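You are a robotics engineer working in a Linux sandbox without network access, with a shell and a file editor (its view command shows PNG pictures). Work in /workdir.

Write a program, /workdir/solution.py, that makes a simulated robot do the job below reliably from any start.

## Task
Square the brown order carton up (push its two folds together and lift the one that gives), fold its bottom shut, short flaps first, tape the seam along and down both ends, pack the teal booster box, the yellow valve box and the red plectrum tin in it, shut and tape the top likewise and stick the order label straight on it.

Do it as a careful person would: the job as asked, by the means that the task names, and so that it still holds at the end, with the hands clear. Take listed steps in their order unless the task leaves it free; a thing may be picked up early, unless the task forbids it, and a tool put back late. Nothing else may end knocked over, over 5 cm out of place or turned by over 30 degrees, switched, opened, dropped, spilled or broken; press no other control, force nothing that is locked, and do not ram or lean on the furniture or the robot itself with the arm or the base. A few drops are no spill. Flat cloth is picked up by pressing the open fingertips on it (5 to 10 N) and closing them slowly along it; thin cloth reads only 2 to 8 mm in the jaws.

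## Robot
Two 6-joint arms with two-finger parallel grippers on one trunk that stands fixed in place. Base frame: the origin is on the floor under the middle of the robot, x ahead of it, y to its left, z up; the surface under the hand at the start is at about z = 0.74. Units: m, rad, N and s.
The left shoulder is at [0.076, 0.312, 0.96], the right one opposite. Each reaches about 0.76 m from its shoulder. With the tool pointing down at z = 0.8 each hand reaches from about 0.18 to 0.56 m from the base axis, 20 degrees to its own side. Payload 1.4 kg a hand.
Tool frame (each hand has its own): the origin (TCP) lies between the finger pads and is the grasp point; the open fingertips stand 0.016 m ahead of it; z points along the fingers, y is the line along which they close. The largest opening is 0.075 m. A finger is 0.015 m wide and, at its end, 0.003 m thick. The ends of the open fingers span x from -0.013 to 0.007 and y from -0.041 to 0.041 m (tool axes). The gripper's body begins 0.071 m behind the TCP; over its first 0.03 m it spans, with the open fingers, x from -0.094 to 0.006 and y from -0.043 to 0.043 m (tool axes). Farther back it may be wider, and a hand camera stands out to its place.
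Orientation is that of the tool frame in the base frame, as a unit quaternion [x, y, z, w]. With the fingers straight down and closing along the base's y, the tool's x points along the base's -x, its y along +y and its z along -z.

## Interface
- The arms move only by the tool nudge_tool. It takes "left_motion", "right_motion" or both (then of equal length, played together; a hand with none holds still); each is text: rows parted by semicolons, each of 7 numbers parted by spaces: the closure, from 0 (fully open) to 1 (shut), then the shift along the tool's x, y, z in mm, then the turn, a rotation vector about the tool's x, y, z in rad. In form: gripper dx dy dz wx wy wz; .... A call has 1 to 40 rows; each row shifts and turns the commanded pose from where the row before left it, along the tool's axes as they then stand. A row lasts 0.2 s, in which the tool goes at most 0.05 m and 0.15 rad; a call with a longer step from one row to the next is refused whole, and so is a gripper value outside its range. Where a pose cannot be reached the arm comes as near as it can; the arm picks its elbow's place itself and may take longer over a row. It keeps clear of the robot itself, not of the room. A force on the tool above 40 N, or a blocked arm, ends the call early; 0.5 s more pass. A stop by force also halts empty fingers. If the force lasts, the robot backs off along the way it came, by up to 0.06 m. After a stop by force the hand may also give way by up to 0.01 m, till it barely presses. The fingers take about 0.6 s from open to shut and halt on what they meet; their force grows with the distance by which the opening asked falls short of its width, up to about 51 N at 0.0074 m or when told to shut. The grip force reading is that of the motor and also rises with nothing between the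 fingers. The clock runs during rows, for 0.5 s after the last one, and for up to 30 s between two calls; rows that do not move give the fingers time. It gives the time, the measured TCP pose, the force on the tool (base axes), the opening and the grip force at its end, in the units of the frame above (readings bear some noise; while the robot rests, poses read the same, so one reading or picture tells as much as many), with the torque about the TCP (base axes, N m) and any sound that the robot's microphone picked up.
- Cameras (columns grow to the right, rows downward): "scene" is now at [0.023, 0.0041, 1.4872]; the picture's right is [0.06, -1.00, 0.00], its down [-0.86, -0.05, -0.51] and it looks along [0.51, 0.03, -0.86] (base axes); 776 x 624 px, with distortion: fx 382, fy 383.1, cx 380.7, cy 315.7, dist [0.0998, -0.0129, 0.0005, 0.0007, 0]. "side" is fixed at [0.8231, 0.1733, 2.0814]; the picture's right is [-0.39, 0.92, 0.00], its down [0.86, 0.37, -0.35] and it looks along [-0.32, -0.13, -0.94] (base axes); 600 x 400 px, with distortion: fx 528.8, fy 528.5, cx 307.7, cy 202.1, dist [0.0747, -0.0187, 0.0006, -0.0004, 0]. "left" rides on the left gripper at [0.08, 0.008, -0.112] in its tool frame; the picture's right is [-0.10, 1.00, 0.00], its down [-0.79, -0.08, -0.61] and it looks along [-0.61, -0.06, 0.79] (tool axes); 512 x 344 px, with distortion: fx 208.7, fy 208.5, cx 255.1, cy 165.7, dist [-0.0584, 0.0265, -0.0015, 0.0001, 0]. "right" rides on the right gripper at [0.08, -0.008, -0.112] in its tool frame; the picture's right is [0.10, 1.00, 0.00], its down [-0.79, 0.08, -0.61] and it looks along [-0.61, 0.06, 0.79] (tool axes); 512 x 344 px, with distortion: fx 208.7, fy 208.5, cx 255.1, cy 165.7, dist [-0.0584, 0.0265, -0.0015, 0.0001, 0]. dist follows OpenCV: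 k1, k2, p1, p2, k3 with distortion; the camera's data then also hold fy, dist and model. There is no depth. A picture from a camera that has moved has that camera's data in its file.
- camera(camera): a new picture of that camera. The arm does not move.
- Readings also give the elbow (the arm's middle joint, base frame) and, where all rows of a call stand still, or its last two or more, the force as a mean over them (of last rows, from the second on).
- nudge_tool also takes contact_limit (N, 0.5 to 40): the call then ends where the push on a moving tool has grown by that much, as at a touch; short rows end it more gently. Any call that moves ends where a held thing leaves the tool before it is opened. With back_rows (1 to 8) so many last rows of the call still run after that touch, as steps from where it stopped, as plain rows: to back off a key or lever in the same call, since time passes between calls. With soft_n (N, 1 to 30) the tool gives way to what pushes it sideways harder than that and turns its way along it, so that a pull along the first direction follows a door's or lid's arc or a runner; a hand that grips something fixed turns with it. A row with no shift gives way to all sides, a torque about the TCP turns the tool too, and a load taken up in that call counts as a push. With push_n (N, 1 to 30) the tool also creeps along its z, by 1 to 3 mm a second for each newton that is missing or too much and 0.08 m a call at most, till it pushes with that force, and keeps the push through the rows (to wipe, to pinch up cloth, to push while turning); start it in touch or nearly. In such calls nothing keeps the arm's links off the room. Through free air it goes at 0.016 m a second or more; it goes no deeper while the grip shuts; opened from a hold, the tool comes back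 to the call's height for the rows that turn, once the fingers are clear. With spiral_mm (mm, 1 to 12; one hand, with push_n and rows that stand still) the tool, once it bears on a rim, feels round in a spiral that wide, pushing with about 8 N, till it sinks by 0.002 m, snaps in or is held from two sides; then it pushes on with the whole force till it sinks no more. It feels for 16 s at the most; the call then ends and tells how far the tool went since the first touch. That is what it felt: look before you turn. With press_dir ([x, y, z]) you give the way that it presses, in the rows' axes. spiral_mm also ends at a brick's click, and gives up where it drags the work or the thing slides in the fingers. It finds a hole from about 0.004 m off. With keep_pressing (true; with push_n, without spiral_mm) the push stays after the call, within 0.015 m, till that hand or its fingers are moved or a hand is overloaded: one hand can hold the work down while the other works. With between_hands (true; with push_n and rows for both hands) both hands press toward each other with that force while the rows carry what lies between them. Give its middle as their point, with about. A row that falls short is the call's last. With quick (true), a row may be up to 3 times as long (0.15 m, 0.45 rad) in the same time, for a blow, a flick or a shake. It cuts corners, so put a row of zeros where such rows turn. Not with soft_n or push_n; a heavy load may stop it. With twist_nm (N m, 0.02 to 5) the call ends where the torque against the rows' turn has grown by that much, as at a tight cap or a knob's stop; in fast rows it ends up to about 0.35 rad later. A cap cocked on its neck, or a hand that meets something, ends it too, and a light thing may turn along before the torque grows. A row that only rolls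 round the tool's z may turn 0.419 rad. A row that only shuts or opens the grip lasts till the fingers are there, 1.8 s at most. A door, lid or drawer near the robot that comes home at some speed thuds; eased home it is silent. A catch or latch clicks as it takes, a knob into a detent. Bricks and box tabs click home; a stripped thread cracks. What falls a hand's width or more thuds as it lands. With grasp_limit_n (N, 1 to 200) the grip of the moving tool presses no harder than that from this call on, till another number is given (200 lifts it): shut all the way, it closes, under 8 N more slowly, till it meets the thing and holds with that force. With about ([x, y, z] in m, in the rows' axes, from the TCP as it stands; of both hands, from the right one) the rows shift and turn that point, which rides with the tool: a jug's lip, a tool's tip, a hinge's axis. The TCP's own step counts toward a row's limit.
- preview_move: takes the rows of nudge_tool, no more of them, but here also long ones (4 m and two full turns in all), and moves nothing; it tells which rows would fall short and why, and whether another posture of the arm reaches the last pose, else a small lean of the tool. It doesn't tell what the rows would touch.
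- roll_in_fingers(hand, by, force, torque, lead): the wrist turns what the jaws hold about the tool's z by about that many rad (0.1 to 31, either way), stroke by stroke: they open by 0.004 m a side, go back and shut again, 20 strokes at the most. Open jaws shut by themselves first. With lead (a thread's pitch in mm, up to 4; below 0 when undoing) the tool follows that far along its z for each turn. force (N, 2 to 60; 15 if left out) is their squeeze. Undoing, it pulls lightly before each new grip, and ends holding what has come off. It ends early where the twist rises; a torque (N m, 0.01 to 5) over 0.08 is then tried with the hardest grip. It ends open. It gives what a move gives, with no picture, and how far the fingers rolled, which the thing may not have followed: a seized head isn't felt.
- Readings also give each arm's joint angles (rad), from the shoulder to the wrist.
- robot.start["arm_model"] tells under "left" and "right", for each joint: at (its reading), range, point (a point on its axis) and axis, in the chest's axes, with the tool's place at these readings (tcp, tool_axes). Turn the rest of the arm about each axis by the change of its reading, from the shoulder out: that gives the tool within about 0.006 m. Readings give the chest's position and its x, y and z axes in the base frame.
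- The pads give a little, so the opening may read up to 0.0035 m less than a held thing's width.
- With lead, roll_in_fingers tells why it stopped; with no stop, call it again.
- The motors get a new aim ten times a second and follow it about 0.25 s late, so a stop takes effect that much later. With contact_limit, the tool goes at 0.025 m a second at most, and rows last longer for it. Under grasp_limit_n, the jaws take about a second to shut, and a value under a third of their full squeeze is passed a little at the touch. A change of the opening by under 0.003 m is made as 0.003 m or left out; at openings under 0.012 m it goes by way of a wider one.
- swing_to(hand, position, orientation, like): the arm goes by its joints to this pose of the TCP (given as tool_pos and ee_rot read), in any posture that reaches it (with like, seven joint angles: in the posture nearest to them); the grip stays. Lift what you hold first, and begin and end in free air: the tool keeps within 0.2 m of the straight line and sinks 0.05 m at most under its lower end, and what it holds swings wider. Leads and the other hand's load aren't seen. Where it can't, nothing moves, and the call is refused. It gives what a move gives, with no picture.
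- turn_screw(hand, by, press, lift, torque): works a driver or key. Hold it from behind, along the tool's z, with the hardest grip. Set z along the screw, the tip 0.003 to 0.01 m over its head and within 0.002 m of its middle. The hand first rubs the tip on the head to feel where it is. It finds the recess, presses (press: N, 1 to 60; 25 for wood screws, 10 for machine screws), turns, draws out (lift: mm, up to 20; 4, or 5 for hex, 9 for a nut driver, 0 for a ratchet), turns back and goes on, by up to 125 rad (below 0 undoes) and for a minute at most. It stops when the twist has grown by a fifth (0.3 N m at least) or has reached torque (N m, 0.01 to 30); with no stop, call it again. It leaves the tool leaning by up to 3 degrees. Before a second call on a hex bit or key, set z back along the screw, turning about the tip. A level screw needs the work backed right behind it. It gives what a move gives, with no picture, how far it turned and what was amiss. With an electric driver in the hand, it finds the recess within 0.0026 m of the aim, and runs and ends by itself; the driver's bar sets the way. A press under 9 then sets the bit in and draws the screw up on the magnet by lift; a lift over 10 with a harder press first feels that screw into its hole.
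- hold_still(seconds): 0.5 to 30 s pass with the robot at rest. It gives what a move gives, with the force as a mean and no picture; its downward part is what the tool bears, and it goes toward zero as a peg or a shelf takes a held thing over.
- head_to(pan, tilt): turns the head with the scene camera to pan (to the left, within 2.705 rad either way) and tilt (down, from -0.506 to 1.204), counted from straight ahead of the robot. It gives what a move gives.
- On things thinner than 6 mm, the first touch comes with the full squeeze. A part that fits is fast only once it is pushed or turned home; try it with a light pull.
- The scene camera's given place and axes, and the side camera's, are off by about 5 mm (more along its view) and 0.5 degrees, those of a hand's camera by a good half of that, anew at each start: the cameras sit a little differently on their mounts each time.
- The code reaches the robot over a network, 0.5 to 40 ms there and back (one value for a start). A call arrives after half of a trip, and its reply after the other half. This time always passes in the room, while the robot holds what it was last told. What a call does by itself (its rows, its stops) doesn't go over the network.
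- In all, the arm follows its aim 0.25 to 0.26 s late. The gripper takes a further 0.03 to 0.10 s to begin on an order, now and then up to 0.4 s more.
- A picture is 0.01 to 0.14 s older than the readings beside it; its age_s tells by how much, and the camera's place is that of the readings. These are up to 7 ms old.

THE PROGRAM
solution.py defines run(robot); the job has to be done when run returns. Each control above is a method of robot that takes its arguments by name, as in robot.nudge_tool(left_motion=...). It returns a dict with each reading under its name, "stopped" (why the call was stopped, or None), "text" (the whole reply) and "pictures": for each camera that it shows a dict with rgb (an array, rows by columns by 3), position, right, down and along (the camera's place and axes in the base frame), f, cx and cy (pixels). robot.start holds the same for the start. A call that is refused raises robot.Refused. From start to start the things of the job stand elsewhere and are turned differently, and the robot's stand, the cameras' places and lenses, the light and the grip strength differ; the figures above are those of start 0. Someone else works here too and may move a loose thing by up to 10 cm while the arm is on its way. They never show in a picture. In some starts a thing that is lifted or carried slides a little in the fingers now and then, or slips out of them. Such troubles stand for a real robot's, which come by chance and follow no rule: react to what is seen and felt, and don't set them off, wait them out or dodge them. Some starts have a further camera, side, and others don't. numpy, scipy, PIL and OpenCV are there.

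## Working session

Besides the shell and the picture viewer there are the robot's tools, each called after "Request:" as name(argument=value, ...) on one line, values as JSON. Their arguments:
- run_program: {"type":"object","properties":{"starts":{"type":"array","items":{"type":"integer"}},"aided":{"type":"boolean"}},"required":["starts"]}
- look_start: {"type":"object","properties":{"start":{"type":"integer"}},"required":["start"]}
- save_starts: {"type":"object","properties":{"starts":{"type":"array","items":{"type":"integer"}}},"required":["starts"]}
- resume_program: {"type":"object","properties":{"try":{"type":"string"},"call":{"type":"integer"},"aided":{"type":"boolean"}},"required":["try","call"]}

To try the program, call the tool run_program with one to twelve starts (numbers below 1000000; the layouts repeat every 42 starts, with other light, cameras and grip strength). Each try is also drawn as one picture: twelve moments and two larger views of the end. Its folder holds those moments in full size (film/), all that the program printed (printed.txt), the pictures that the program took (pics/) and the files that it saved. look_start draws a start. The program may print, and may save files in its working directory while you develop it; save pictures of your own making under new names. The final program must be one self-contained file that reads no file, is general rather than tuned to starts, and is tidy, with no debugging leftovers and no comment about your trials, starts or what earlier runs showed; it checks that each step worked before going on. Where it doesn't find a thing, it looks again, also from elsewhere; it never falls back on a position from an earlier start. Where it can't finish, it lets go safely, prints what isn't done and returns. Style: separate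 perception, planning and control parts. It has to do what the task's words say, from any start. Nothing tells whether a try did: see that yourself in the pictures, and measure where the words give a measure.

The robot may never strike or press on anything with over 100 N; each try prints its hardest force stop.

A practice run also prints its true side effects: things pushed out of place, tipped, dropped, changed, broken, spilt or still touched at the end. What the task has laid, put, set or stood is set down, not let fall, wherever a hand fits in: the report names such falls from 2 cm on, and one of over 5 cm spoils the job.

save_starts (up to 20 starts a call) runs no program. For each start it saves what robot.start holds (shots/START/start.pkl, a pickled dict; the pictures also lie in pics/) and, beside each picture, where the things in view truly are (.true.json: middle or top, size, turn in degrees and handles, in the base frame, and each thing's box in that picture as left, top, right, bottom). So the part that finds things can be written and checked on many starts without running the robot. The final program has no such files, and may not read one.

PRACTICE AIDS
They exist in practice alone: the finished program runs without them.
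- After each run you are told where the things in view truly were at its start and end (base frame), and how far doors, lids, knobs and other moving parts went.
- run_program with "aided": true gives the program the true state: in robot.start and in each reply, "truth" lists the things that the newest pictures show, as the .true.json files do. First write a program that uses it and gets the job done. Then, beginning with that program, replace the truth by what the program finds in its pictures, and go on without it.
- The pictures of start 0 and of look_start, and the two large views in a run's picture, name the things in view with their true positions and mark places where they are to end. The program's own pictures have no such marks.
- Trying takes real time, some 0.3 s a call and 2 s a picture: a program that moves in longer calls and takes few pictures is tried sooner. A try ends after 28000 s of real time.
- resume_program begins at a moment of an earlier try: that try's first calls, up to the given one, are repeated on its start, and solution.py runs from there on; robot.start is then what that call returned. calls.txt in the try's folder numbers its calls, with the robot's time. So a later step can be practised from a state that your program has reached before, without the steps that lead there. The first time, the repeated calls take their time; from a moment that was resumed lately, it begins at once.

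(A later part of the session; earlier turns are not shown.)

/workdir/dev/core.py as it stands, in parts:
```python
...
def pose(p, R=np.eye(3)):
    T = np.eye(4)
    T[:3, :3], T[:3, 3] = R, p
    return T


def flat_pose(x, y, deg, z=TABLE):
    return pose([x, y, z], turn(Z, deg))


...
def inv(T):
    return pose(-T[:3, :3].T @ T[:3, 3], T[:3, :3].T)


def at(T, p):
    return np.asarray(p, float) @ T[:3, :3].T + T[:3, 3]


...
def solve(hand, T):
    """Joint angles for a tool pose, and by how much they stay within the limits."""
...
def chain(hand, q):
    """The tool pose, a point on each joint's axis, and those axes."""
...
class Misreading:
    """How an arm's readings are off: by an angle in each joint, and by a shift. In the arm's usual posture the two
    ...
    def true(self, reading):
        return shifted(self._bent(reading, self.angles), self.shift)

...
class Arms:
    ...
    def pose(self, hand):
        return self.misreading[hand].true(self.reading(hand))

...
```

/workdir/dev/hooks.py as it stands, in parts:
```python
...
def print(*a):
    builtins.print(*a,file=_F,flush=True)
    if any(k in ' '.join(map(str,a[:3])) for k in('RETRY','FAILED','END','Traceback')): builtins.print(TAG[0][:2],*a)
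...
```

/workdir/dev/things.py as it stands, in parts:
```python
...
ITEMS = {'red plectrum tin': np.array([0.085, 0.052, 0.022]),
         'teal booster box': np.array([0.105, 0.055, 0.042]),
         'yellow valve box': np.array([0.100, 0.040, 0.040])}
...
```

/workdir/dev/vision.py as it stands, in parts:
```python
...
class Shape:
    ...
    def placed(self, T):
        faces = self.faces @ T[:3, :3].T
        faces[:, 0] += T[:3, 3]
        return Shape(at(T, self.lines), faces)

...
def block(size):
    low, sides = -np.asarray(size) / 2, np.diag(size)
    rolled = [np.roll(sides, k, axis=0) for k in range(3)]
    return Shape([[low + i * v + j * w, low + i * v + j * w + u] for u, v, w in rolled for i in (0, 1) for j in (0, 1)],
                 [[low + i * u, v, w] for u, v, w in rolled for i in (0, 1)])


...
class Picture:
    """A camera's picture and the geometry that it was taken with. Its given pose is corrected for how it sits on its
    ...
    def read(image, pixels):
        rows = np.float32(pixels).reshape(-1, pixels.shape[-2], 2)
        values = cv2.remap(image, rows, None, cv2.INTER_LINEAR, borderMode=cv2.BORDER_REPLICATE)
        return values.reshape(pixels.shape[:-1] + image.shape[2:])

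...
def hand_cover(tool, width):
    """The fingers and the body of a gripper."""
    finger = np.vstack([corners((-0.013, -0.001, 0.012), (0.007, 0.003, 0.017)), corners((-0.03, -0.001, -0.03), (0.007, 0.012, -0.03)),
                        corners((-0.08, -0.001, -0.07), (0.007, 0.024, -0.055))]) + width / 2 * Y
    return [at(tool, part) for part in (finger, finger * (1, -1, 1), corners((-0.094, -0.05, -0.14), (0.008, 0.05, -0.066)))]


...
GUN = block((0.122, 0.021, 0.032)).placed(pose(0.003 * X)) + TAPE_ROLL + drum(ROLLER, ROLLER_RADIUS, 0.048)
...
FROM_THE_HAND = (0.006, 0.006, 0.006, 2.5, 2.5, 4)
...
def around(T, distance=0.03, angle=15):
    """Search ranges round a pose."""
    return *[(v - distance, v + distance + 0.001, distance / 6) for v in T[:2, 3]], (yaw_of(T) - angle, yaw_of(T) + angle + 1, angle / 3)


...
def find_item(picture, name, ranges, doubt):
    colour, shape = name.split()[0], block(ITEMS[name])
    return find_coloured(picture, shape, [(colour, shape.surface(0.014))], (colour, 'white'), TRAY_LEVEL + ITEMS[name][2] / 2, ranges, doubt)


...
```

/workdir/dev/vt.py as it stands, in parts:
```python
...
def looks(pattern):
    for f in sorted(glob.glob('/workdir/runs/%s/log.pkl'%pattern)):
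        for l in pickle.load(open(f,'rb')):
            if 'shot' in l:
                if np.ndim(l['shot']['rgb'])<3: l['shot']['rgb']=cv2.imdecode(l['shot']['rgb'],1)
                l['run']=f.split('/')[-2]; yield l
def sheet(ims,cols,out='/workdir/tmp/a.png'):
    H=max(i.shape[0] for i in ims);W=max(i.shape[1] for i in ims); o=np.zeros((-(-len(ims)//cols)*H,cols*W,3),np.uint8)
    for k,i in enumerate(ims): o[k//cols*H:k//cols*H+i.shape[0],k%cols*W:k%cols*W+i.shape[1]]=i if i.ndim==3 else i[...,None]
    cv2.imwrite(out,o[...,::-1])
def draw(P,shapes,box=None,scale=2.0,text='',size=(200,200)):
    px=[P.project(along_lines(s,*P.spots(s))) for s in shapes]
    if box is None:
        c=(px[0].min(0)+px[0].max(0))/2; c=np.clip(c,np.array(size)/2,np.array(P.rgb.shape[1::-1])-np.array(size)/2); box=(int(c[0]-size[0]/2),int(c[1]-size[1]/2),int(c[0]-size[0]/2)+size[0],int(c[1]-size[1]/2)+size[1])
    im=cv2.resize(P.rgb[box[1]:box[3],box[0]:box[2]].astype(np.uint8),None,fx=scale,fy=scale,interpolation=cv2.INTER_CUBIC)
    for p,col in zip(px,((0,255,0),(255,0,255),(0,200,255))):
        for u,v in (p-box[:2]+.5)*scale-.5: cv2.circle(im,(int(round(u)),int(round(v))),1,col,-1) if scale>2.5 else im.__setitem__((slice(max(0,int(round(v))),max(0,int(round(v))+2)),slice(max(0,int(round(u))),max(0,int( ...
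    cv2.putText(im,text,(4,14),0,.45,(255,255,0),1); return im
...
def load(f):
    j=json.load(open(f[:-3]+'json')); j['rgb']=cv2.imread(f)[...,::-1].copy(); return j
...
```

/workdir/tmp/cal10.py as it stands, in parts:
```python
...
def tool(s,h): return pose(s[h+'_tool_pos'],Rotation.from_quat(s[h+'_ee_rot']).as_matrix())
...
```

```bash
cd /workdir; grep -H "PV\|swing_to\|lost aim" runs/085_*/detail.txt runs/083_*/detail.txt | cut -c6-210 | head -70
```

```text
085_start11/detail.txt:  PV 650.5 left hand would fall short: row 17 (row 17: joint 4 at its end (1 is at the shoulder); short by 0.007 m and 0.07 rad; another post
085_start11/detail.txt:  PV 657.4 left hand would fall short: row 1 (row 1: joint 4 at its end (1 is at the shoulder); short by 0.006 m and 0.07 rad; another postur
085_start11/detail.txt:  PV 671.4 left hand would fall short: row 3 (row 3: joint 4 at its end (1 is at the shoulder); short by 0.009 m and 0.105 rad; another postu
085_start11/detail.txt:  PV 708.6 left hand would fall short: row 17 (row 17: joint 4 at its end (1 is at the shoulder); short by 0.008 m and 0.105 rad; another pos
085_start11/detail.txt:  PV 715.6 left hand would fall short: row 1 (row 1: joint 4 at its end (1 is at the shoulder); short by 0.006 m and 0.07 rad; another postur
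085_start11/detail.txt:  PV 729.0 left hand would fall short: row 3 (row 3: joint 4 at its end (1 is at the shoulder); short by 0.009 m and 0.122 rad; another postu
085_start11/detail.txt:  PV 1139.3 right hand would fall short: row 27 (row 27: the arm would meet the other arm; short by 0.008 m and 0.07 rad; another posture of t
085_start11/detail.txt:  ! swing_to right 1148.2 (np.float64(0.1950913164720916), np.float64(100.1601664670827))
085_start11/detail.txt:  PV 1154.7 left hand would fall short: row 1 (row 1: the arm would meet the other arm; short by 0.015 m and 0.0 rad; another posture of the a
085_start11/detail.txt:  PV 1206.8 right hand would fall short: row 2 (row 2: the arm would meet the other arm; short by 0.015 m and 0.0 rad; no clear posture reache
085_start11/detail.txt:  PV 1207.9 right hand would fall short: row 1 (row 1: the arm would meet the other arm; short by 0.008 m and 0.017 rad; another posture of th
085_start11/detail.txt:  ! swing_to right 1213.3 (np.float64(0.4764968284909403), np.float64(107.29488781068001))
085_start11/detail.txt:   lost aim right (np.float64(0.36865351228127907), np.float64(97.31214453088941))
085_start11/detail.txt:  PV 1214.5 left hand would fall short: row 11 (row 11: the arm would meet the other arm; short by 0.012 m and 0.0 rad; no clear posture reach
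085_start11/detail.txt:  PV 1217.9 left hand would fall short: row 1 (row 1: the arm would meet the other arm; short by 0.029 m and 0.035 rad; another posture of the
085_start11/detail.txt:  PV 1219.4 left hand would fall short: row 2 (row 2: the arm would meet the other arm; short by 0.007 m and 0.0 rad; another posture of the a
085_start11/detail.txt:  PV 1219.4 right hand would fall short: row 3 (row 3: the arm would meet the other arm; short by 0.01 m and 0.035 rad; another posture of the
085_start11/detail.txt:  ! swing_to left 1224.5 (np.float64(0.49429241241760896), np.float64(136.30154928181113))
085_start11/detail.txt:  ! swing_to right 1226.9 (np.float64(0.36827358434018503), np.float64(94.8168331023479))
085_start11/detail.txt:   lost aim left (np.float64(0.013430196458386435), np.float64(3.7041121533537402))
085_start12/detail.txt:  PV 1183.3 right hand would fall short: row 3 (row 3: the arm would meet the other arm; short by 0.025 m and 0.07 rad; another posture of the
085_start12/detail.txt:  ! swing_to right 1188.7 (np.float64(0.43965831822468054), np.float64(106.37613475570308))
085_start17/detail.txt:  PV 1275.6 right hand would fall short: row 2 (row 2: the arm would meet the other arm; short by 0.019 m and 0.0 rad; no clear posture reache
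085_start17/detail.txt:  PV 1276.8 right hand would fall short: row 2 (row 2: the arm would meet the other arm; short by 0.026 m and 0.052 rad; another posture of th
085_start17/detail.txt:  ! swing_to right 1282.3 (np.float64(0.47855957075635064), np.float64(102.77017435206963))
085_start17/detail.txt:   lost aim right (np.float64(0.4694116758331525), np.float64(104.75093099181294))
085_start17/detail.txt:  PV 1283.3 left hand would fall short: row 4 (row 4: the arm would meet the other arm; short by 0.009 m and 0.0 rad; another posture of the a
085_start17/detail.txt:  PV 1288.5 left hand would fall short: row 3 (row 3: the arm would meet the other arm; short by 0.02 m and 0.087 rad; another posture of the 
085_start17/detail.txt:  PV 1288.5 right hand would fall short: row 3 (row 3: the arm would meet the other arm; short by 0.03 m and 0.087 rad; another posture of the
085_start17/detail.txt:  ! swing_to left 1293.8 (np.float64(0.41455470145814255), np.float64(129.65941227910997))
085_start17/detail.txt:  ! swing_to right 1296.3 (np.float64(0.42278540656777946), np.float64(93.74954903268939))
085_start17/detail.txt:   lost aim left (np.float64(0.013750594763345232), np.float64(3.7731143219412098))
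085_start20/detail.txt:   lost aim right (np.float64(0.020569237489421716), np.float64(3.847808399867071))
085_start31/detail.txt:  PV 1143.6 right hand would fall short: row 4 (row 4: joint 4 at its end (1 is at the shoulder); short by 0.017 m and 0.105 rad; another post
085_start31/detail.txt:  ! swing_to right 1153.5 (np.float64(0.44736078649006034), np.float64(109.49372318321738))
085_start4/detail.txt:  PV 1271.7 right hand would fall short: row 1 (row 1: the arm would meet the other arm; short by 0.019 m and 0.017 rad; no clear posture reac
085_start4/detail.txt:  PV 1272.8 right hand would fall short: row 1 (row 1: the arm would meet the other arm; short by 0.025 m and 0.052 rad; another posture of th
085_start4/detail.txt:  ! swing_to right 1278.1 (np.float64(0.4147146345044292), np.float64(95.06173401868342))
085_start4/detail.txt:   lost aim right (np.float64(0.36641995742102934), np.float64(111.19941938848905))
085_start4/detail.txt:   lost aim left (np.float64(0.04799483944497916), np.float64(9.736573695461))
085_start4/detail.txt:   lost aim right (np.float64(0.04006553175846178), np.float64(8.238813411446836))
085_start6/detail.txt:  PV 681.9 left hand would fall short: row 14 (row 14: joint 4 at its end (1 is at the shoulder); short by 0.004 m and 0.14 rad; another post
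085_start6/detail.txt:  PV 686.7 left hand would fall short: row 1 (row 1: joint 4 at its end (1 is at the shoulder); short by 0.006 m and 0.07 rad; another postur
085_start6/detail.txt:  PV 688.5 left hand would fall short: row 1 (row 1: joint 4 at its end (1 is at the shoulder); short by 0.003 m and 0.14 rad; another postur
085_start6/detail.txt:  PV 692.6 left hand would fall short: row 1 (row 1: joint 4 at its end (1 is at the shoulder); short by 0.013 m and 0.122 rad; another postu
085_start8/detail.txt:  PV 1128.9 right hand would fall short: row 3 (row 3: the arm would meet the other arm; short by 0.006 m and 0.0 rad; no clear posture reache
085_start8/detail.txt:  PV 1130.0 right hand would fall short: row 3 (row 3: the arm would meet the other arm; short by 0.025 m and 0.07 rad; another posture of the
085_start8/detail.txt:  ! swing_to right 1135.4 (np.float64(0.4626510660096288), np.float64(105.02235414870835))
085_start8/detail.txt:   lost aim right (np.float64(0.4360694936232254), np.float64(107.28098954383552))
085_start8/detail.txt:  PV 1136.5 left hand would fall short: row 8 (row 8: the arm would meet the other arm; short by 0.004 m and 0.0 rad; no clear posture reaches
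085_start8/detail.txt:  PV 1139.9 left hand would fall short: row 1 (row 1: the arm would meet the other arm; short by 0.023 m and 0.017 rad; no clear posture reach
085_start8/detail.txt:  PV 1141.6 left hand would fall short: row 1 (row 1: the arm would meet the other arm; short by 0.011 m and 0.017 rad; another posture of the
085_start8/detail.txt:  PV 1141.6 right hand would fall short: row 2 (row 2: the arm would meet the other arm; short by 0.01 m and 0.035 rad; another posture of the
085_start8/detail.txt:  ! swing_to left 1147.1 (np.float64(0.4673562634281982), np.float64(127.66153656795981))
085_start8/detail.txt:  ! swing_to right 1149.5 (np.float64(0.43230830008230764), np.float64(105.23920013738562))
085_start9/detail.txt:  PV 1151.7 right hand would fall short: row 2 (row 2: the arm would meet the other arm; short by 0.01 m and 0.035 rad; another posture of the
085_start9/detail.txt:  ! swing_to right 1157.4 (np.float64(0.4873207656314143), np.float64(103.23839288044324))
083_start1/detail.txt:  PV 1177.0 right hand would fall short: row 1 (row 1: the arm would meet the other arm; short by 0.004 m and 0.0 rad; no clear posture reache
083_start1/detail.txt:  PV 1178.3 right hand would fall short: row 1 (row 1: the arm would meet the other arm; short by 0.012 m and 0.017 rad; another posture of th
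083_start1/detail.txt:  ! swing_to right 1183.7 (np.float64(0.46184493820647465), np.float64(100.34480087055788))
083_start10/detail.txt:  PV 798.4 left hand would fall short: row 8 (row 8: the arm would meet the robot's body; short by 0.01 m and 0.017 rad; another posture of t
083_start10/detail.txt:   lost aim left (np.float64(0.023152359498023304), np.float64(2.7783888287503564))
083_start2/detail.txt:  PV 1237.7 right hand would fall short: row 2 (row 2: the arm would meet the other arm; short by 0.01 m and 0.0 rad; no clear posture reaches
083_start2/detail.txt:  PV 1238.9 right hand would fall short: row 2 (row 2: the arm would meet the other arm; short by 0.014 m and 0.017 rad; another posture of th
083_start2/detail.txt:  ! swing_to right 1244.5 (np.float64(0.5165598469797442), np.float64(109.56851920730665))
083_start2/detail.txt:   lost aim right (np.float64(0.33159500242074746), np.float64(84.45846358760511))
083_start2/detail.txt:  PV 1245.7 left hand would fall short: row 8 (row 8: the arm would meet the other arm; short by 0.009 m and 0.0 rad; no clear posture reaches
083_start2/detail.txt:  PV 1249.6 left hand would fall short: row 1 (row 1: the arm would meet the other arm; short by 0.031 m and 0.017 rad; no clear posture reach
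083_start2/detail.txt:  PV 1251.4 left hand would fall short: row 1 (row 1: the arm would meet the other arm; short by 0.038 m and 0.035 rad; another posture of the
083_start2/detail.txt:  ! swing_to left 1259.1 (np.float64(0.4952419432645893), np.float64(132.9308354264675))
```

```bash
cd /workdir; grep -H "   down " runs/085_*/detail.txt | sed 's/detail.txt//' | awk '{printf "%s ", $1; for(i=2;i<=NF;i++) if($i=="miss"){for(j=i;j<=NF;j++) printf "%s ", $j}; print ""}' | cut -c10-90; grep -H "> item_at_hand" runs/085_*/detail.txt | cut -c10-120 | sed 's/detail.txt//' | awk '{print $1,$(NF-5),$(NF-4),$(NF-3),$(NF-2),$(NF-1),$NF}' | column -c 200
```

```text
start10/: miss [ 2 -3 8] [-2 0 -1] F [ 0 0 -2] [0 0 0] 
start10/: miss [ 4 -3 14] [-2 0 -1] F [ 0 -1 -3] [0 0 0] 
start10/: miss [ 1 -3 35] [-2 1 -2] F [ 4 -4 -10] [0 0 0] 
start11/: miss [ 4 -3 3] [-2 -3 4] F [ 0 1 -2] [ 0 0 -1] 
start11/: miss [ 3 -5 6] [-2 -3 6] F [ 0 -1 -3] [ 0 0 -2] 
start11/: miss [ 6 -3 8] [-3 -3 6] F [ 1 -2 -4] [ 1 0 -3] 
start12/: miss [ 1 -1 4] [-1 -1 6] F [ 0 1 -2] [ 1 0 -3] 
start12/: miss [0 0 6] [-1 -2 8] F [-1 0 -2] [ 1 -1 -4] 
start12/: miss [17 -8 28] [-1 -2 9] F [ 1 -3 -9] [ 1 -1 -5] 
start17/: miss [ 2 -2 6] [ 0 -1 6] F [ 0 0 -2] [ 1 -1 -3] 
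start17/: miss [ 2 -2 7] [ 0 -1 8] F [ 0 -1 -3] [ 1 -1 -4] 
start17/: miss [ 3 -1 7] [ 0 -2 8] F [ 1 -1 -4] [ 1 -1 -4] 
start20/: miss [ 3 -1 6] [-1 -1 3] F [ 0 0 -2] [ 0 0 -1] 
start20/: miss [ 0 -3 6] [-1 -2 5] F [ 0 0 -2] [ 0 0 -2] 
start20/: miss [ 3 -3 10] [-1 -1 5] F [ 1 -1 -5] [ 0 0 -2] 
start31/: miss [ 2 -4 6] [-2 -3 5] F [ 0 1 -3] [ 0 0 -1] 
start31/: miss [ 1 -2 8] [-3 -4 6] F [ 0 -1 -3] [ 0 0 -2] 
start31/: miss [ 5 -2 10] [-3 -3 6] F [ 1 -2 -4] [ 1 0 -3] 
start4/: miss [ 0 -1 3] [-4 -1 7] F [ 0 0 -2] [ 1 -1 -4] 
start4/: miss [-1 1 5] [-4 -2 8] F [ 0 0 -2] [ 1 -1 -4] 
start4/: miss [ 2 -2 10] [-4 -2 8] F [ 1 -1 -4] [ 2 -1 -5] 
start6/: miss [-6 11 5] [ 0 -2 7] F [ 0 -1 -2] [ 1 0 -3] 
start6/: miss [ 3 3 39] [ 0 -2 8] F [-2 1 1] [ 1 -1 -4] 
start6/: miss [ 9 -7 35] [ 0 -3 9] F [ 2 -4 -11] [ 1 -1 -4] 
start8/: miss [ 1 -2 7] [-2 -1 4] F [ 0 1 -3] [ 0 0 -2] 
start8/: miss [ 1 -4 7] [-2 -1 6] F [ 0 0 -2] [ 1 -1 -3] 
start8/: miss [ 3 -3 11] [-2 -1 6] F [ 1 -1 -5] [ 1 0 -3] 
start9/: miss [ 3 -2 8] [ 0 -3 5] F [ 1 0 -3] [ 0 0 -2] 
start9/: miss [ 2 -3 6] [ 0 -4 6] F [ 0 0 -3] [ 0 0 -2] 
start9/: miss [ 4 -2 9] [ 0 -4 7] F [ 1 -2 -4] [ 1 0 -3] bash: column: command not found
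```

```bash
cd /workdir; cat dev/vt.py dev/ed.py dev/mk3.py dev/smoke.py; cat > tmp/t20.py <<'E'
import sys,re,glob,pickle
src=''.join(open('/workdir/dev/%s.py'%n).read() for n in('core','things','plan','moves'))
exec(src); np.set_printoptions(precision=3,suppress=True,linewidth=200)
def pts(hand,T):
    q=solve(hand,T)[0]; tool,P,_=chain(hand,q); out=[];names=[]
    for nm,a,b in(('upper',P[1],P[2]),('fore',P[2],P[3]),('wr',P[3],P[4]),('hand',P[4],at(tool,(-.044,0,-.1))),('fing',at(tool,(-.044,0,-.1)),at(tool,(0,0,0))),('cam',at(tool,(0,0,-.12)),at(tool,(.08,0,-.112)))):
        for f in np.linspace(0,1,12): out.append(a+f*(b-a)); names.append('%s%.1f'%(nm,f))
    return np.array(out),names
def gap(L,R):
    a,n=pts('left',L); b,m=pts('right',R); d=cdist(a,b); i,j=np.unravel_index(d.argmin(),d.shape); return d.min(),n[i],m[j]
for run in sorted(glob.glob('runs/085_*')+glob.glob('runs/083_*')):
    try: L=pickle.load(open(run+'/log.pkl','rb'))
    except Exception: continue
    L=[e for e in L if 'aim' in e]
    ts=[float(m) for m in re.findall(r'PV ([\d.]+) .*meet the other',open(run+'/detail.txt').read())]
    for t in ts[:2]:
        e=next(e for e in L if e['t']>t+.01); print(run[5:],'halt',t,'%.3f %s %s'%gap(e['aim']['left'],e['aim']['right']))
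    g=[(*gap(e['aim']['left'],e['aim']['right']),e['t'],e['step'][:12]) for e in L if not e['step'].startswith('14')]
    print(run[5:],'least',['%.3f %s %s %s %s'%x for x in sorted(x for x in g if not(x[1][:4]=='fing' and x[2][:4]=='fing'))[:1]])
E
python3 tmp/t20.py
```

```text
import sys,json,glob,pickle,time
exec(''.join(open('/workdir/dev/'+f+'.py').read() for f in ('core','things','vision')))
np.set_printoptions(precision=3,suppress=True,linewidth=200)
def alltruth(s):
    T={}
    for f in glob.glob('/workdir/shots/%d/pics/*.true.json'%s): T.update({t['name'].replace('brown order carton','C'):t for t in list(json.load(open(f)).values())[-1]})
    return T
def shot(s,cam='scene'): return pickle.load(open('/workdir/shots/%d/start.pkl'%s,'rb'))['pictures'][cam]
def looks(pattern):
    for f in sorted(glob.glob('/workdir/runs/%s/log.pkl'%pattern)):
        for l in pickle.load(open(f,'rb')):
            if 'shot' in l:
                if np.ndim(l['shot']['rgb'])<3: l['shot']['rgb']=cv2.imdecode(l['shot']['rgb'],1)
                l['run']=f.split('/')[-2]; yield l
def sheet(ims,cols,out='/workdir/tmp/a.png'):
    H=max(i.shape[0] for i in ims);W=max(i.shape[1] for i in ims); o=np.zeros((-(-len(ims)//cols)*H,cols*W,3),np.uint8)
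    for k,i in enumerate(ims): o[k//cols*H:k//cols*H+i.shape[0],k%cols*W:k%cols*W+i.shape[1]]=i if i.ndim==3 else i[...,None]
    cv2.imwrite(out,o[...,::-1])
def draw(P,shapes,box=None,scale=2.0,text='',size=(200,200)):
    px=[P.project(along_lines(s,*P.spots(s))) for s in shapes]
    if box is None:
        c=(px[0].min(0)+px[0].max(0))/2; c=np.clip(c,np.array(size)/2,np.array(P.rgb.shape[1::-1])-np.array(size)/2); box=(int(c[0]-size[0]/2),int(c[1]-size[1]/2),int(c[0]-size[0]/2)+size[0],int(c[1]-size[1]/2)+size[1])
    im=cv2.resize(P.rgb[box[1]:box[3],box[0]:box[2]].astype(np.uint8),None,fx=scale,fy=scale,interpolation=cv2.INTER_CUBIC)
    for p,col in zip(px,((0,255,0),(255,0,255),(0,200,255))):
        for u,v in (p-box[:2]+.5)*scale-.5: cv2.circle(im,(int(round(u)),int(round(v))),1,col,-1) if scale>2.5 else im.__setitem__((slice(max(0,int(round(v))),max(0,int(round(v))+2)),slice(max(0,int(round(u))),max(0,int(round(u))+2))),col)
    cv2.putText(im,text,(4,14),0,.45,(255,255,0),1); return im
from PIL import Image
def runpic(p):
    f=glob.glob('/workdir/runs/'+p)[0]; d=json.load(open(f.replace('.png','.json'))); d['rgb']=np.array(Image.open(f).convert('RGB')); return d
def toolof(sh,hand):
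    C=Picture(sh).camera; s=1 if hand=='left' else -1
    M=pose([.08,.008*s,-.112],np.column_stack([[-.10*s,1,0],[-.79,-.08*s,-.61],[-.61,-.06*s,.79]])); M[:3,:3]=Rotation.from_matrix(M[:3,:3]).as_matrix()
    return C@inv(M)
NOTES=[]
def note(*a): NOTES.append(a)
import os
def pics(run,cam='scene'):
    d='/workdir/runs/'+run
    ts=[float(c.split()[1]) for c in open(d+'/calls.txt') if c[0].isdigit() and c.split()[3]=='camera']
    fs=sorted([f for f in glob.glob(d+'/pics/*.png') if not os.path.basename(f).startswith('000_')],key=lambda f:int(os.path.basename(f).split('_')[0]))
    return [(t,f) for t,f in zip(ts,fs) if cam in f]
def load(f):
    j=json.load(open(f[:-3]+'json')); j['rgb']=cv2.imread(f)[...,::-1].copy(); return j
def picture_at(run,t):
    P=pics(run); return Picture(load([f for tt,f in P if tt>=t][0]),find_mount(Picture(load(P[0][1]))))
def sub(f,a,b,n=1):
    f='/workdir/dev/'+f+'.py'; s=open(f).read(); assert s.count(a)>=1,(f,a); open(f,'w').write(s.replace(a,b) if n==0 else s.replace(a,b,n))
def between(f,a,b,new):
    f='/workdir/dev/'+f+'.py'; s=open(f).read(); i=s.index(a); j=s.index(b,i) if b else len(s); open(f,'w').write(s[:i]+new+s[j:])
def add(f,new): open('/workdir/dev/'+f+'.py','a').write(new)
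"""mk3.py [true] [last=N] [peek=a,b] [from=RUN[_startS]:INDEX] : dev build of solution.py"""
import sys,pickle,glob
o=dict(a.split('=') if '=' in a else (a,1) for a in sys.argv[1:]); extra='RESUME=None\n'
R=[]
for item in o.get('from','').split(',') if 'from' in o else []:
    run,i=item.split(':'); d=glob.glob('/workdir/runs/%s'%run) or glob.glob('/workdir/runs/%s*'%run); assert len(d)==1,d; d=d[0]
    l=[l for l in pickle.load(open(d+'/log.pkl','rb')) if l.get('index')==int(i)][0]
    calls=[c.split() for c in open(d+'/calls.txt') if c[0].isdigit()]
    c=min([c for c in calls if c[3]!='camera'],key=lambda c:abs(float(c[1])-l['t']))
    R.append((l['t'],int(i),l['snap'])); print('resume',d.split('/')[-1],'call',c[0],c[1],l['t'])
extra='RESUME=%r\n'%R
extra+='REPLAN=%s\n'%('replan' in o)
extra+='PREVIEW=%s\n'%('pv' in o)
extra+='LAST=%s; PEEK=%r\n'%(o.get('last',99),[p for p in o.get('peek','').split(',') if p])
parts=['core','things','vision']+(['eyes_true'] if 'true' in o else ['eyes'])+['plan','moves','steps','hooks']
if 'exp' in o: parts.append(o['exp'])
open('/workdir/solution.py','w').write(''.join(open('/workdir/dev/%s.py'%f).read() for f in parts)+extra)
"""runs the control code of solution.py against a follower robot, with made-up perception; checks only report"""
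import sys,pickle,os,time
os.chdir('/workdir/tmp')
G={'__name__':'s'}; import re; src=open('/workdir/solution.py').read(); k=src.index('class Job'); exec(src[:k]+re.sub(r'raise Failed\((.*)\)',r'check(False, \1)',src[k:]),G); globals().update({k:v for k,v in G.items() if not k.startswith('__') and k!='print'})
start=pickle.load(open('/workdir/shots/8/start.pkl','rb'))
pics={}
for l in pickle.load(open('/workdir/runs/083_start8/log.pkl','rb')):
    if 'shot' in l and l['cam'] not in pics: pics[l['cam']]=dict(l['shot'],rgb=cv2.imdecode(l['shot']['rgb'],1))
class Bot:
    class Refused(Exception): pass
    def __init__(s):
        s.start=start; s.T={h:pose(start[h+'_tool_pos'],Rotation.from_quat(start[h+'_ee_rot']).as_matrix()) for h in HANDS}; s.w=dict.fromkeys(HANDS,.075); s.t=0
    def rep(s):
        r=dict(t=round(s.t,1),stopped=None,text='t: ',truth=[])
        for h in HANDS: r.update({h+'_tool_pos':s.T[h][:3,3],h+'_ee_rot':Rotation.from_matrix(s.T[h][:3,:3]).as_quat(),h+'_width':max(s.w[h],.02)})
        return r
    def nudge_tool(s,**k):
        for h in HANDS:
            rows=[list(map(float,r.split())) for r in k.get(h+'_motion','').split(';') if r]
            assert len(rows)<=40
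            for r in rows:
                assert 0<=r[0]<=1 and np.linalg.norm(r[1:4])<=50 and np.linalg.norm(r[4:])<=.15
                s.T[h]=s.T[h]@pose(np.array(r[1:4])/1000,Rotation.from_rotvec(r[4:]).as_matrix()); s.w[h]=.075*(1-r[0])
            if rows: n=len(rows)
        s.t+=.5+.2*n; return s.rep()
    def preview_move(s,**k): return dict(text='')
    def hold_still(s,seconds): s.t+=seconds; return s.rep()
    def head_to(s,**k): return s.rep()
    def camera(s,camera): return dict(s.rep(),pictures=pics)
    def swing_to(s,hand,position,orientation): s.T[hand]=pose(position,Rotation.from_quat(orientation).as_matrix()); return s.rep()
seen=set()
def chk(c,m):
    if not c and sys._getframe(1).f_code.co_qualname.split('.')[0]!='Job': raise Failed(m)
    if not c and m not in seen: seen.add(m); print('check:',m)
G['check']=chk
E=G['Eyes']; real={k:getattr(E,k) for k in vars(E)}; memo={}
def cached(name):
    def f(s,*a):
        key=(name,*[x for x in a if isinstance(x,str)])
        if key not in memo: memo[key]=real[name](s,*a)
        return memo[key]
    setattr(E,name,f)
for n in('gun','label','item','tube'): cached(n)
N=[0]
def carton(s,level,yaw):
    N[0]+=1; return flat_pose(.42+.05*(N[0]%3==0),-.02,yaw+20*(N[0]%3==0)),{'ends':dict(left=0,right=90*(level==UPRIGHT)),'flanks':dict(left=0,right=70*(N[0]%2))}
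E.carton=carton; E.carton_stands=lambda s:False; E.misreading=lambda s,h,x:Misreading(h); E.overturning_carton=lambda s,y:(flat_pose(.42,-.02,-30),N[0]%2)
E.carton_has_moved=lambda s:False; E.gun_at_hand=E.label_at_hand=lambda s,e:e; E.held_gun=lambda s,e,*a:e; E.item_at_hand=lambda s,n,e:e; E.seam_is_taped=E.item_is_inside=E.label_is_gone=lambda *a:True; E.label_on=lambda s,C:np.eye(4)
t=time.time(); G['run'](Bot()); print('done',round(time.time()-t))
if os.path.exists('detail.txt'): print(open('detail.txt').read()[-300:])
083_start1 halt 1177.0 0.079 fing0.5 fing1.0
083_start1 halt 1178.3 0.079 fing0.5 fing1.0
083_start1 least ['0.107 fore0.4 fing1.0 541.9 5:taping the']
083_start10 least ['0.116 fore0.3 fing1.0 534.1 5:taping the']
083_start17 least ['0.101 fore0.7 fing1.0 474.9 5:taping the']
083_start2 halt 1237.7 0.099 upper0.6 fore1.0
083_start2 halt 1238.9 0.093 fore0.3 fore1.0
083_start2 least ['0.111 upper0.7 fing1.0 636.7 5:taping the']
083_start20 halt 1123.6 0.082 fore0.3 fore1.0
083_start20 halt 1124.7 0.082 fore0.3 fore1.0
083_start20 least ['0.094 fore0.4 fing1.0 478.6 5:taping the']
083_start28 halt 1067.4 0.099 fore0.2 fore1.0
083_start28 least ['0.111 fore0.4 fing1.0 515.5 5:taping the']
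083_start3 least ['0.119 fore0.5 fing1.0 439.0 5:taping the']
083_start31 halt 488.6 0.130 fore0.1 fing0.7
083_start31 halt 602.1 0.128 fore0.2 fing0.7
083_start31 least ['0.085 fore0.2 fing1.0 598.2 5:taping the']
083_start41 least ['0.198 hand1.0 hand1.0 232.7 3:folding th']
083_start5 halt 1058.1 0.081 fore0.3 fore1.0
083_start5 halt 1063.3 0.088 fore0.3 fore1.0
083_start5 least ['0.108 fore0.5 fing1.0 459.3 5:taping the']
083_start7 halt 1120.7 0.077 fore0.3 fore1.0
083_start7 halt 1121.9 0.077 fore0.3 fore1.0
083_start7 least ['0.098 fore0.4 fing1.0 465.9 5:taping the']
083_start8 least ['0.069 upper0.8 fing1.0 451.1 5:taping the']
085_start10 least ['0.130 hand0.9 fing1.0 499.4 5:taping the']
085_start11 halt 1139.3 0.069 fore1.0 cam1.0
085_start11 halt 1154.7 0.070 fore1.0 cam1.0
085_start11 least ['0.122 fore0.4 fing1.0 514.2 5:taping the']
085_start12 halt 1183.3 0.124 hand1.0 fing0.8
085_start12 least ['0.129 hand1.0 fing1.0 540.9 5:taping the']
085_start13 least ['0.183 hand1.0 hand1.0 279.6 3:folding th']
085_start17 halt 1275.6 0.093 upper0.7 fore1.0
085_start17 halt 1276.8 0.073 fore0.3 fore1.0
085_start17 least ['0.109 fore0.4 fing1.0 529.2 5:taping the']
085_start20 least ['0.111 fore0.4 fing1.0 532.7 5:taping the']
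085_start31 least ['0.114 fore0.4 fing1.0 512.3 5:taping the']
085_start4 halt 1271.7 0.088 fore0.4 fore1.0
085_start4 halt 1272.8 0.088 fore0.4 fore1.0
085_start4 least ['0.133 hand0.9 fing1.0 1134.3 12:taping th']
085_start41 least ['0.199 hand1.0 hand1.0 272.1 3:folding th']
085_start6 least ['0.132 hand0.7 fing1.0 471.9 5:taping the']
085_start8 halt 1128.9 0.115 upper0.6 fore1.0
085_start8 halt 1130.0 0.110 fore0.5 wr0.2
085_start8 least ['0.124 hand1.0 fing1.0 476.1 5:taping the']
085_start9 halt 1151.7 0.081 fore0.3 fore1.0
085_start9 least ['0.109 fore0.4 fing1.0 512.6 5:taping the']
```

```bash
cd /workdir; for s in 11 12 4 8 9 17 20 31; do echo "== $s"; sed -n '/^14:/,$p' runs/085_start$s/detail.txt | grep "> carton \|plan\|> label \|label_at_hand\|label_on\|pinch" | cut -c1-130 | head -8; done; grep -h "> item_at_hand" runs/085_*/detail.txt | sed 's/.*err//' | tr '\n' ';'
```

```text
== 11
   > carton 1109.9 [420 -19] -30 93 93 90 90 err [2 1] 0.5 90  sup 0.76
   plan [0.42 0.  ] -20.0 -1 0 0.0
   > carton 1139.3 [422  -7] -26 93 93 90 90 err [3 0] 0.1 90  sup 0.78
   plan [ 0.422 -0.007] -25.9834 -1 0 0.0681
   > label_at_hand 1173.9 [ 523 -242  813] -16 err [-4  0 -2] -1 0.63
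   pinch 1178.6 [0.391, -0.078, 0.792] 154.0 90 bb=90 bt=90 fb=90 ft=90 lb=90 lt=91 lw=87 miss [5 1 2] [ 4  1 10] F [-1  0 -1] [ 4
   > label_on 1229.5 [  3 -31] -1.5 1.0
== 12
   > carton 1116.3 [419 -26] -28 93 93 90 90 err [ 4 -1] 0.6 90  sup 0.76
   plan [0.4  0.04] -10.0 -1 0 0.0
   > carton 1139.1 [408  39] -14 93 93 90 90 err [4 0] 0.1 90 bt=90 rt=90 sup 0.78
   > label_at_hand 1148.7 [ 690 -117  815] 19 err [ 1 -2  0] 0 0.811
   pinch 1153.4 [0.393, -0.037, 0.792] 166.0 90 bb=90 bt=90 fb=90 ft=90 lb=90 lt=90 lw=87 miss [-3  2  4] [ 5  2 10] F [ 0  0 -2] 
   > carton 1202.9 [408  38] -14 93 93 90 90 err [3 0] 0.3 90 bt=90 rt=90 sup 0.77
   > label_on 1202.9 [ -1 -32] -0.7 1.0
== 4
   plan [ 0.428 -0.09 ] -30.0114 -1 -12 1.0497
   > label_at_hand 1237.8 [ 681 -318  816] 35 err [0 0 1] 0 0.756
   pinch 1242.6 [0.392, -0.158, 0.792] 150.0 90 bb=90 bt=90 fb=90 ft=90 lb=90 lt=90 lw=88 miss [-2 -1  3] [ 8  0 12] F [ 1  0 -2] 
   > carton 1289.1 [ 371 -303] -86 90 6 66 42 err [ 6 -2] 0.6 90 bb=90 bt=90 fb=90 ft=86 lb=90 lt=105 lw=87 rt=92 sup 0.73
   > label_on FAILED the label on the carton is not to be seen [-0.628, -0.597, -0.671, -0.42]
   > label FAILED the order label is not to be seen [0.025, 0.016, 0.046, 0.382]
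   > label FAILED the order label is not to be seen [0.022, 0.038, 0.043, 0.399]
   > label FAILED the order label is not to be seen [0.03, 0.025, 0.04, 0.398]
== 8
   plan [0.4  0.06] -10.0 -1 0 0.0181
   > carton 1070.5 [405  56] -15 93 93 90 90 err [4 0] -0.0 90 rt=90 sup 0.82
   > label_at_hand 1097.5 [ 667 -152  815] 0 err [-2 -2  0] 0 0.65
   pinch 1101.0 [0.389, -0.019, 0.792] 165.0 90 bb=90 bt=90 fb=90 ft=90 lb=90 lt=91 lw=87 miss [-3  7  3] [5 3 9] F [ 1 -1  0] [ 2
   > label_on 1152.3 [  2 -26] -0.2 1.0
== 9
   plan [0.38 0.04] -20.0 -1 0 0.0
   > carton 1106.1 [385  34] -24 93 93 90 90 err [3 1] 1.0 90 bt=90 rt=90 sup 0.83
   > label_at_hand 1115.5 [ 693 -148  816] 1 err [ 0 -1  1] -1 0.852
   pinch 1120.5 [0.356, -0.038, 0.792] 155.0 90 bb=90 bt=90 fb=90 ft=90 lb=90 lt=91 lw=88 miss [1 1 6] [ 4  1 10] F [ 1  1 -2] [ 1
   > label_on 1172.1 [  1 -31] -0.5 1.0
== 17
   plan [0.421 0.008] -27.7266 -1 0 0.0
   > label_at_hand 1243.1 [ 595 -185  814] 24 err [-3  0 -1] -1 0.81
   pinch 1248.4 [0.387, -0.062, 0.792] 152.0 90 bb=90 bt=90 fb=90 ft=90 lb=90 lt=92 lw=89 miss [-3  0  2] [ 6  1 11] F [ 1  0 -2] 
   > carton 1299.3 [418   8] -28 93 93 90 90 err [2 1] 0.1 90  sup 0.83
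   > label_on 1299.3 [  5 -25] 1.4 1.0
== 20
   plan [ 0.421 -0.027] -26.3902 -1 12 0.64
   > label_at_hand 1111.8 [ 634 -255  814] -5 err [-2  0 -1] -1 0.686
   pinch 1115.5 [0.389, -0.097, 0.792] 154.0 90 bb=90 bt=90 fb=90 ft=90 lb=90 lt=90 lw=87 miss [-5  3 -1] [ 7  1 11] F [0 0 1] [-2
   > carton 1162.3 [421 -26] -27 93 93 90 90 err [3 1] 0.2 90  sup 0.8
   > label_on 1162.3 [  0 -31] 1.4 1.0
== 31
   plan [0.44 0.02] -30.0 -1 0 0.0865
   > carton 1156.1 [441  14] -30 93 93 90 90 err [ 3 -1] 0.6 90 rt=90 sup 0.76
   > label_at_hand 1165.7 [ 716 -204  817] -1 err [-3 -4  2] -1 0.649
   pinch 1170.3 [0.405, -0.053, 0.792] 149.0 90 bb=90 bt=90 fb=90 ft=90 lb=90 lt=93 lw=87 miss [-3 -2  0] [ 6 -1  5] F [ 0  0 -1] 
   plan [0.441 0.014] -30.2333 -1 0 0.2986
   > label_at_hand 1197.5 [ 718 -203  816] -1 err [-1 -3  1] -1 0.734
   pinch 1202.1 [0.405, -0.053, 0.792] 149.0 90 bb=90 bt=90 fb=90 ft=90 lb=90 lt=93 lw=87 miss [ 1  1 -3] [3 0 1] F [0 0 1] [-2  0
   plan [0.441 0.014] -30.2775 -1 0 0.2765
 [-1  4  0] 0 0.595; [0 6 2] 0 0.964; [ 1  1 -3] -1 0.735; [ 1  3 -1] 0 0.936; [  1  -1 -10] 0 0.986; [-3 11 -6] 0 0.718; [ 2  0 -1] 0 0.682; [ 2 -1 -4] 0 0.997; [-1  9 -5] 0 0.599; [0 0 0] 0 0.916; [ 1 -1 -8] 0 0.993; [ 0  9 -8] 1 0.71; [ 3  1 -2] 1 0.745; [ 4 -2 -9] 0 0.999; [  2   9 -10] 0 0.676; [2 3 0] 0 0.728; [ 2  0 -2] 0 0.998; [ 1  9 -3] 0 0.619; [-2 -9  2] 0 0.615; [-1 -1  3] 0 0.96; [-1  6 -4] -1 0.538; [0 3 1] 0 0.786; [14 31  2] -23 0.401; [ 2  8 -1] 0 0.629; [0 0 4] 0 0.801; [ 1  0 -2] 0 0.99; [-2  9 -4] 0 0.639; [ 2 -1  0] 0 0.761; [-1 -9 -5] 0 0.962; [ 2  9 -5] 1 0.614;
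```

```bash
cd /workdir; for s in 12 10; do echo "== $s"; sed -n '/^7:/,/^10:/p' runs/085_start$s/detail.txt | grep -v "> carton \|> item \|turn" | cut -c1-150; done; sed -n '/^3:/,/^4:/p' runs/085_start41/detail.txt | cut -c1-170 | head -20
```

```text
== 12
7:packing the teal booster box 652.1 real 1393
   packing [ 0.386 -0.014] -25.6807 0 (np.int64(1), np.int64(-9), np.int64(0)) 0.565
   packing [ 0.387 -0.015] -25.6857 0 (np.int64(1), np.int64(-9), np.int64(0)) 0.5655
   > item_at_hand 677.6 [405 350 764] -90 err [ 2  0 -1] 0 0.682
   teal booster box width 0.0547 tilt 0 (np.int64(1), np.int64(-9), np.int64(0)) [-0.    -0.     0.001]
   > carton_has_moved 688.9 False 0.025 3.523 11.15 0.535 41.792 0.84
   down 693.8 [0.358, -0.086, 0.792] 154.0 90 bb=90 fb=90 lb=91 lw=87 rb=90 miss [ 1 -1  4] [-1 -1  6] F [ 0  1 -2] [ 1  0 -3]
   > item_is_inside 696.5 True 0.541
      teal booster box [-22.  36.  28.] -2 3 [0.744, 0.792]
      order label [316.  41.  75.] -45 0 [0.814, 0.816]
8:packing the yellow valve box 702.7 real 1481
   packing [ 0.387 -0.013] -25.0301 0 (np.int64(1), np.int64(-3), np.int64(0)) 0.0897
   packing [ 0.387 -0.013] -25.0808 0 (np.int64(1), np.int64(-3), np.int64(0)) 0.079
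   > item_at_hand 720.8 [488 349 760] -90 err [ 2 -1 -4] 0 0.997
   yellow valve box width 0.0367 tilt 0 (np.int64(1), np.int64(-3), np.int64(0)) [ 0.001 -0.     0.003]
   down 737.1 [0.36, -0.085, 0.792] 155.0 90 bb=90 fb=90 lb=91 lw=87 rb=90 miss [0 0 6] [-1 -2  8] F [-1  0 -2] [ 1 -1 -4]
   > item_is_inside 739.8 True 0.894
      teal booster box [-21.  33.  28.] -3 3 [0.744, 0.792]
      yellow valve box [-40. -46.  27.] 2 0 [0.747, 0.787]
      order label [316.  36.  75.] -46 0 [0.814, 0.816]
9:packing the red plectrum tin 746.1 real 1563
   packing [ 0.387 -0.014] -25.1189 25 (np.int64(-1), np.int64(24), np.int64(0)) 0.0428
   packing [ 0.387 -0.014] -25.1083 25 (np.int64(-1), np.int64(24), np.int64(0)) 0.1332
   > item_at_hand 763.4 [567 359 750] -90 err [-1  9 -5] 0 0.599
   red plectrum tin width 0.0512 tilt 25 (np.int64(-1), np.int64(24), np.int64(0)) [0.002 0.001 0.004]
   > carton_has_moved 775.8 False 0.025 14.375 7.069 0.512 39.791 0.856
   down 780.7 [0.359, -0.086, 0.792] 155.0 90 bb=90 fb=90 lb=90 lw=87 rb=90 miss [17 -8 28] [-1 -2  9] F [ 1 -3 -9] [ 1 -1 -5]
   > item_is_inside 783.4 True 0.803
      teal booster box [-23.  35.  28.] -3 3 [0.744, 0.792]
      yellow valve box [-45. -46.  27.] 2 0 [0.747, 0.787]
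      red plectrum tin [ 64. -33.  18.] 13 0 [0.747, 0.769]
      order label [316.  37.  75.] -46 0 [0.814, 0.816]
10:folding the short flaps of the top 789.6 real 1636
== 10
7:packing the teal booster box 612.6 real 1362
   packing [ 0.4  -0.05] -30.0 6 (np.int64(1), np.int64(-6), np.int64(18)) 8.1614
   > carton_has_moved 634.2 False 0.057 29.821 9.047 0.529 36.068 0.823
   > carton_has_moved 658.3 False 0.019 8.711 7.844 0.85 8.166 0.805
   packing [ 0.399 -0.061] -29.8049 10 (np.int64(1), np.int64(-6), np.int64(18)) 9.7251
   > item_at_hand 688.6 [567 141 765] -88 err [-1  4  0] 0 0.595
   teal booster box width 0.0588 tilt 10 (np.int64(1), np.int64(-6), np.int64(18)) [ 0.002 -0.001  0.006]
   down 704.3 [0.367, -0.129, 0.792] 150.0 90 bb=90 fb=90 lb=94 lw=88 rb=90 miss [ 2 -3  8] [-2  0 -1] F [ 0  0 -2] [0 0 0]
   > item_is_inside 707.3 True 0.589
      teal booster box [ 4. 29. 28.] -2 0 [0.747, 0.789]
      order label [411. -47.  75.] -38 0 [0.814, 0.816]
8:packing the yellow valve box 713.7 real 1535
   packing [ 0.38 -0.09] 0.0 4 (np.int64(1), np.int64(0), np.int64(0)) 4.4891
   > carton_has_moved 730.2 False 0.063 24.052 9.078 0.522 42.293 0.823
   packing [ 0.377 -0.094] 0.4063 4 (np.int64(1), np.int64(0), np.int64(0)) 3.5968
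   > item_at_hand 757.2 [485 140 766] -88 err [0 6 2] 0 0.964
   yellow valve box width 0.0382 tilt 4 (np.int64(1), np.int64(0), np.int64(0)) [ 0.002 -0.002  0.005]
   down 776.6 [0.381, -0.174, 0.792] 180.0 90 bb=90 fb=90 lb=90 lw=88 rb=90 miss [ 4 -3 14] [-2  0 -1] F [ 0 -1 -3] [0 0 0]
   > item_is_inside 779.7 True 0.594
      teal booster box [ 2. 19. 28.] -3 0 [0.747, 0.789]
      yellow valve box [-25. -57.  27.] 1 4 [0.744, 0.79]
9:packing the red plectrum tin 788.1 real 1668
   packing [ 0.4 -0.1] 0.0 25 (np.int64(1), np.int64(24), np.int64(0)) 0.7185
   packing [ 0.401 -0.11 ] -0.0069 25 (np.int64(1), np.int64(24), np.int64(0)) 0.0527
   > item_at_hand 825.6 [404 132 752] -89 err [ 1  1 -3] -1 0.735
   red plectrum tin width 0.0512 tilt 25 (np.int64(1), np.int64(24), np.int64(0)) [ 0.001 -0.     0.002]
   down 842.8 [0.408, -0.189, 0.792] 179.0 90 bb=90 fb=90 lb=90 lw=88 rb=90 miss [ 1 -3 35] [-2  1 -2] F [  4  -4 -10] [0 0 0]
   > item_is_inside 845.5 True 0.356
      teal booster box [ 8. 19. 28.] -2 0 [0.747, 0.789]
      yellow valve box [-19. -60.  27.] 0 4 [0.744, 0.79]
      red plectrum tin [ 65. -45.  38.] 4 30 [0.747, 0.808]
10:folding the short flaps of the top 852.8 real 1784
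3:folding the short flaps of the bottom 251.0 real 665
  ! reach left -0.211 [ 0.244  0.962  0.244  1.747  0.834 -1.598] t 251.0
   started 268.8 [0.395, -0.037, 0.866] -104.0 90 bb=-5 lb=15 lw=89 rb=24 miss [2 7 2] [ 1 -2  3] F [-1 -4 -3] [ 1  3 -3]
   deep 272.1 [0.379, -0.081, 0.866] -102.0 90 bb=-6 lb=22 lw=89 rb=126 miss [ 0 21 11] [ -7 -19  -3] F [ 2  2 -9] [-1 -2 -4]
  ! reach left -0.211 [ 0.244  0.962  0.244  1.747  0.834 -1.598] t 283.0
  ! reach left -0.078 [ 0.242  0.856  0.442  1.614  0.856 -1.456] t 285.1
   > carton 291.6 [ 453 -114] -99 102 81 -3 0 err [-2  2] -0.3 90 bb=-5 rb=76 sup 0.85
   turning left -0.0767 -0.5736
   turned 312.7 [0.415, -0.131, 0.869] -35.0 91 bb=-5 lb=10 lw=86 rb=76 miss [-3  1  2] [ 1 -1  3] F [ 2 -1 -2] [ 0  0 -2]
   > carton 320.3 [461 -71] -35 108 78 0 0 err [-4 -1] -0.5 90  sup 0.81
4:folding the long flaps of the bottom 320.3 real 837
```

```bash
cd /workdir; cat tmp/t11.py; cat > tmp/t21.py <<'E'
exec(open('/workdir/dev/vt.py').read())
ims=[]
for run,what,arg in (('085_start12','item_at_hand','red'),('085_start9','item_at_hand','red'),('085_start10','item_at_hand','red'),('085_start13','gun_at_hand',None)):
    ls=[l for l in looks(run) if l['what']==what and (arg is None or l['args'][0].startswith(arg))]
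    l=ls[-1]; st=l['state']; h=l['cam']; R=pose(st[h+'_tool_pos'],Rotation.from_quat(st[h+'_ee_rot']).as_matrix())
    m=Misreading(h); m.angles,m.shift=l['misread'][h]; tool=m.true(R)
    P=Picture(l['shot'],l['mount'],hand_cover(tool,st[h+'_width']),tool@inv(R))
    if arg:
        name=l['args'][0]; T=find_item(P,name,around(l['args'][1]),FROM_THE_HAND); t=l['truth'][name]; Tt=flat_pose(*t['centre'][:2],t['yaw'],t['centre'][2]); print(t)
        ims.append(draw(P,[block(ITEMS[name]).placed(T),block(ITEMS[name]).placed(Tt)],scale=2,size=(250,200)))
    else: ims.append(draw(P,[GUN.placed(l['args'][0])],box=(0,0,512,344),scale=1))
sheet(ims,2)
E
python3 tmp/t21.py
```

```text
exec(open('/workdir/dev/vt.py').read())
exec(open('/workdir/dev/plan.py').read()); exec(open('/workdir/dev/moves.py').read())
for d in sorted(glob.glob('/workdir/runs/083*'))[int(sys.argv[1])::2]:
    L=pickle.load(open(d+'/log.pkl','rb')); J=pickle.loads([l for l in L if l.get('index')==1][0]['snap'])[0]
    l=[l for l in L if l.get('what')=='room' or (l.get('what')=='item')][0]; l['shot']['rgb']=cv2.imdecode(l['shot']['rgb'],1); P=Picture(l['shot'],l['mount'])
    o=J['room']; home=J['gun_home']; room=Room(o[1],o[2].astype(float),o[3],find_table_end(P,o[1],home[1,3]-.07))
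    t0=time.time(); spot=plan_work_spot(room.plus(at(home,GUN_OUTLINE))); G=plan_parking(room,home,spot); g=plan_carrying(room,home,G)
    f=lambda T:'%.3f %.3f %3.0f'%(*T[:2,3],yaw_of(T))
    lane=Lane(spot,BOTTOM_UP); se=chain('left', nearest_posture('left', lane.beside_the_tape(0).T))[1][1:3]
    print(d[-7:],'r %.3f'%room.right,'spot',f(J['spot']),'->',f(spot),'hg %.3f m %.2f'%(gap_to_line(at(lane.gun(lane.WALL,0,52).T@inv(TAPING),GUN_BUTT),*se),solve('right',lane.gun(-.15,.04,3).T)[1]),'| park',f(J['parking']),'gap %.3f'%room.gap_to_hand(balls_of(J['parking']@TAPING)),'->',f(G),'gap %.3f %.3f'%(room.gap_to_hand(balls_of(G@TAPING)),room.gap_to_hand(balls_of(G@g))),'m %.2f'%min(solve('right',shifted(G@TAPING,u*Z))[1] for u in(0,.08)),'cart %.3f'%(np.linalg.norm(at(G,GUN_OUTLINE)[:,:2]-spot[:2,3],axis=1).min()-SWEEP),'clut %.3f'%room.gap_to(at(G,GUN_OUTLINE)),[i for i,x in enumerate(CARRYING) if x is g],'%.0fs'%(time.time()-t0))
{'name': 'red plectrum tin', 'centre': [0.568, 0.35, 0.755], 'size': [0.085, 0.052, 0.022], 'yaw': -90.0, 'tilt': 0, 'foot_top_z': [0.744, 0.766]}
{'name': 'red plectrum tin', 'centre': [0.576, 0.27, 0.755], 'size': [0.085, 0.052, 0.022], 'yaw': -109.0, 'tilt': 0, 'foot_top_z': [0.744, 0.766]}
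{'name': 'red plectrum tin', 'centre': [0.403, 0.131, 0.755], 'size': [0.085, 0.052, 0.022], 'yaw': 92.0, 'tilt': 0, 'foot_top_z': [0.744, 0.766]}
```

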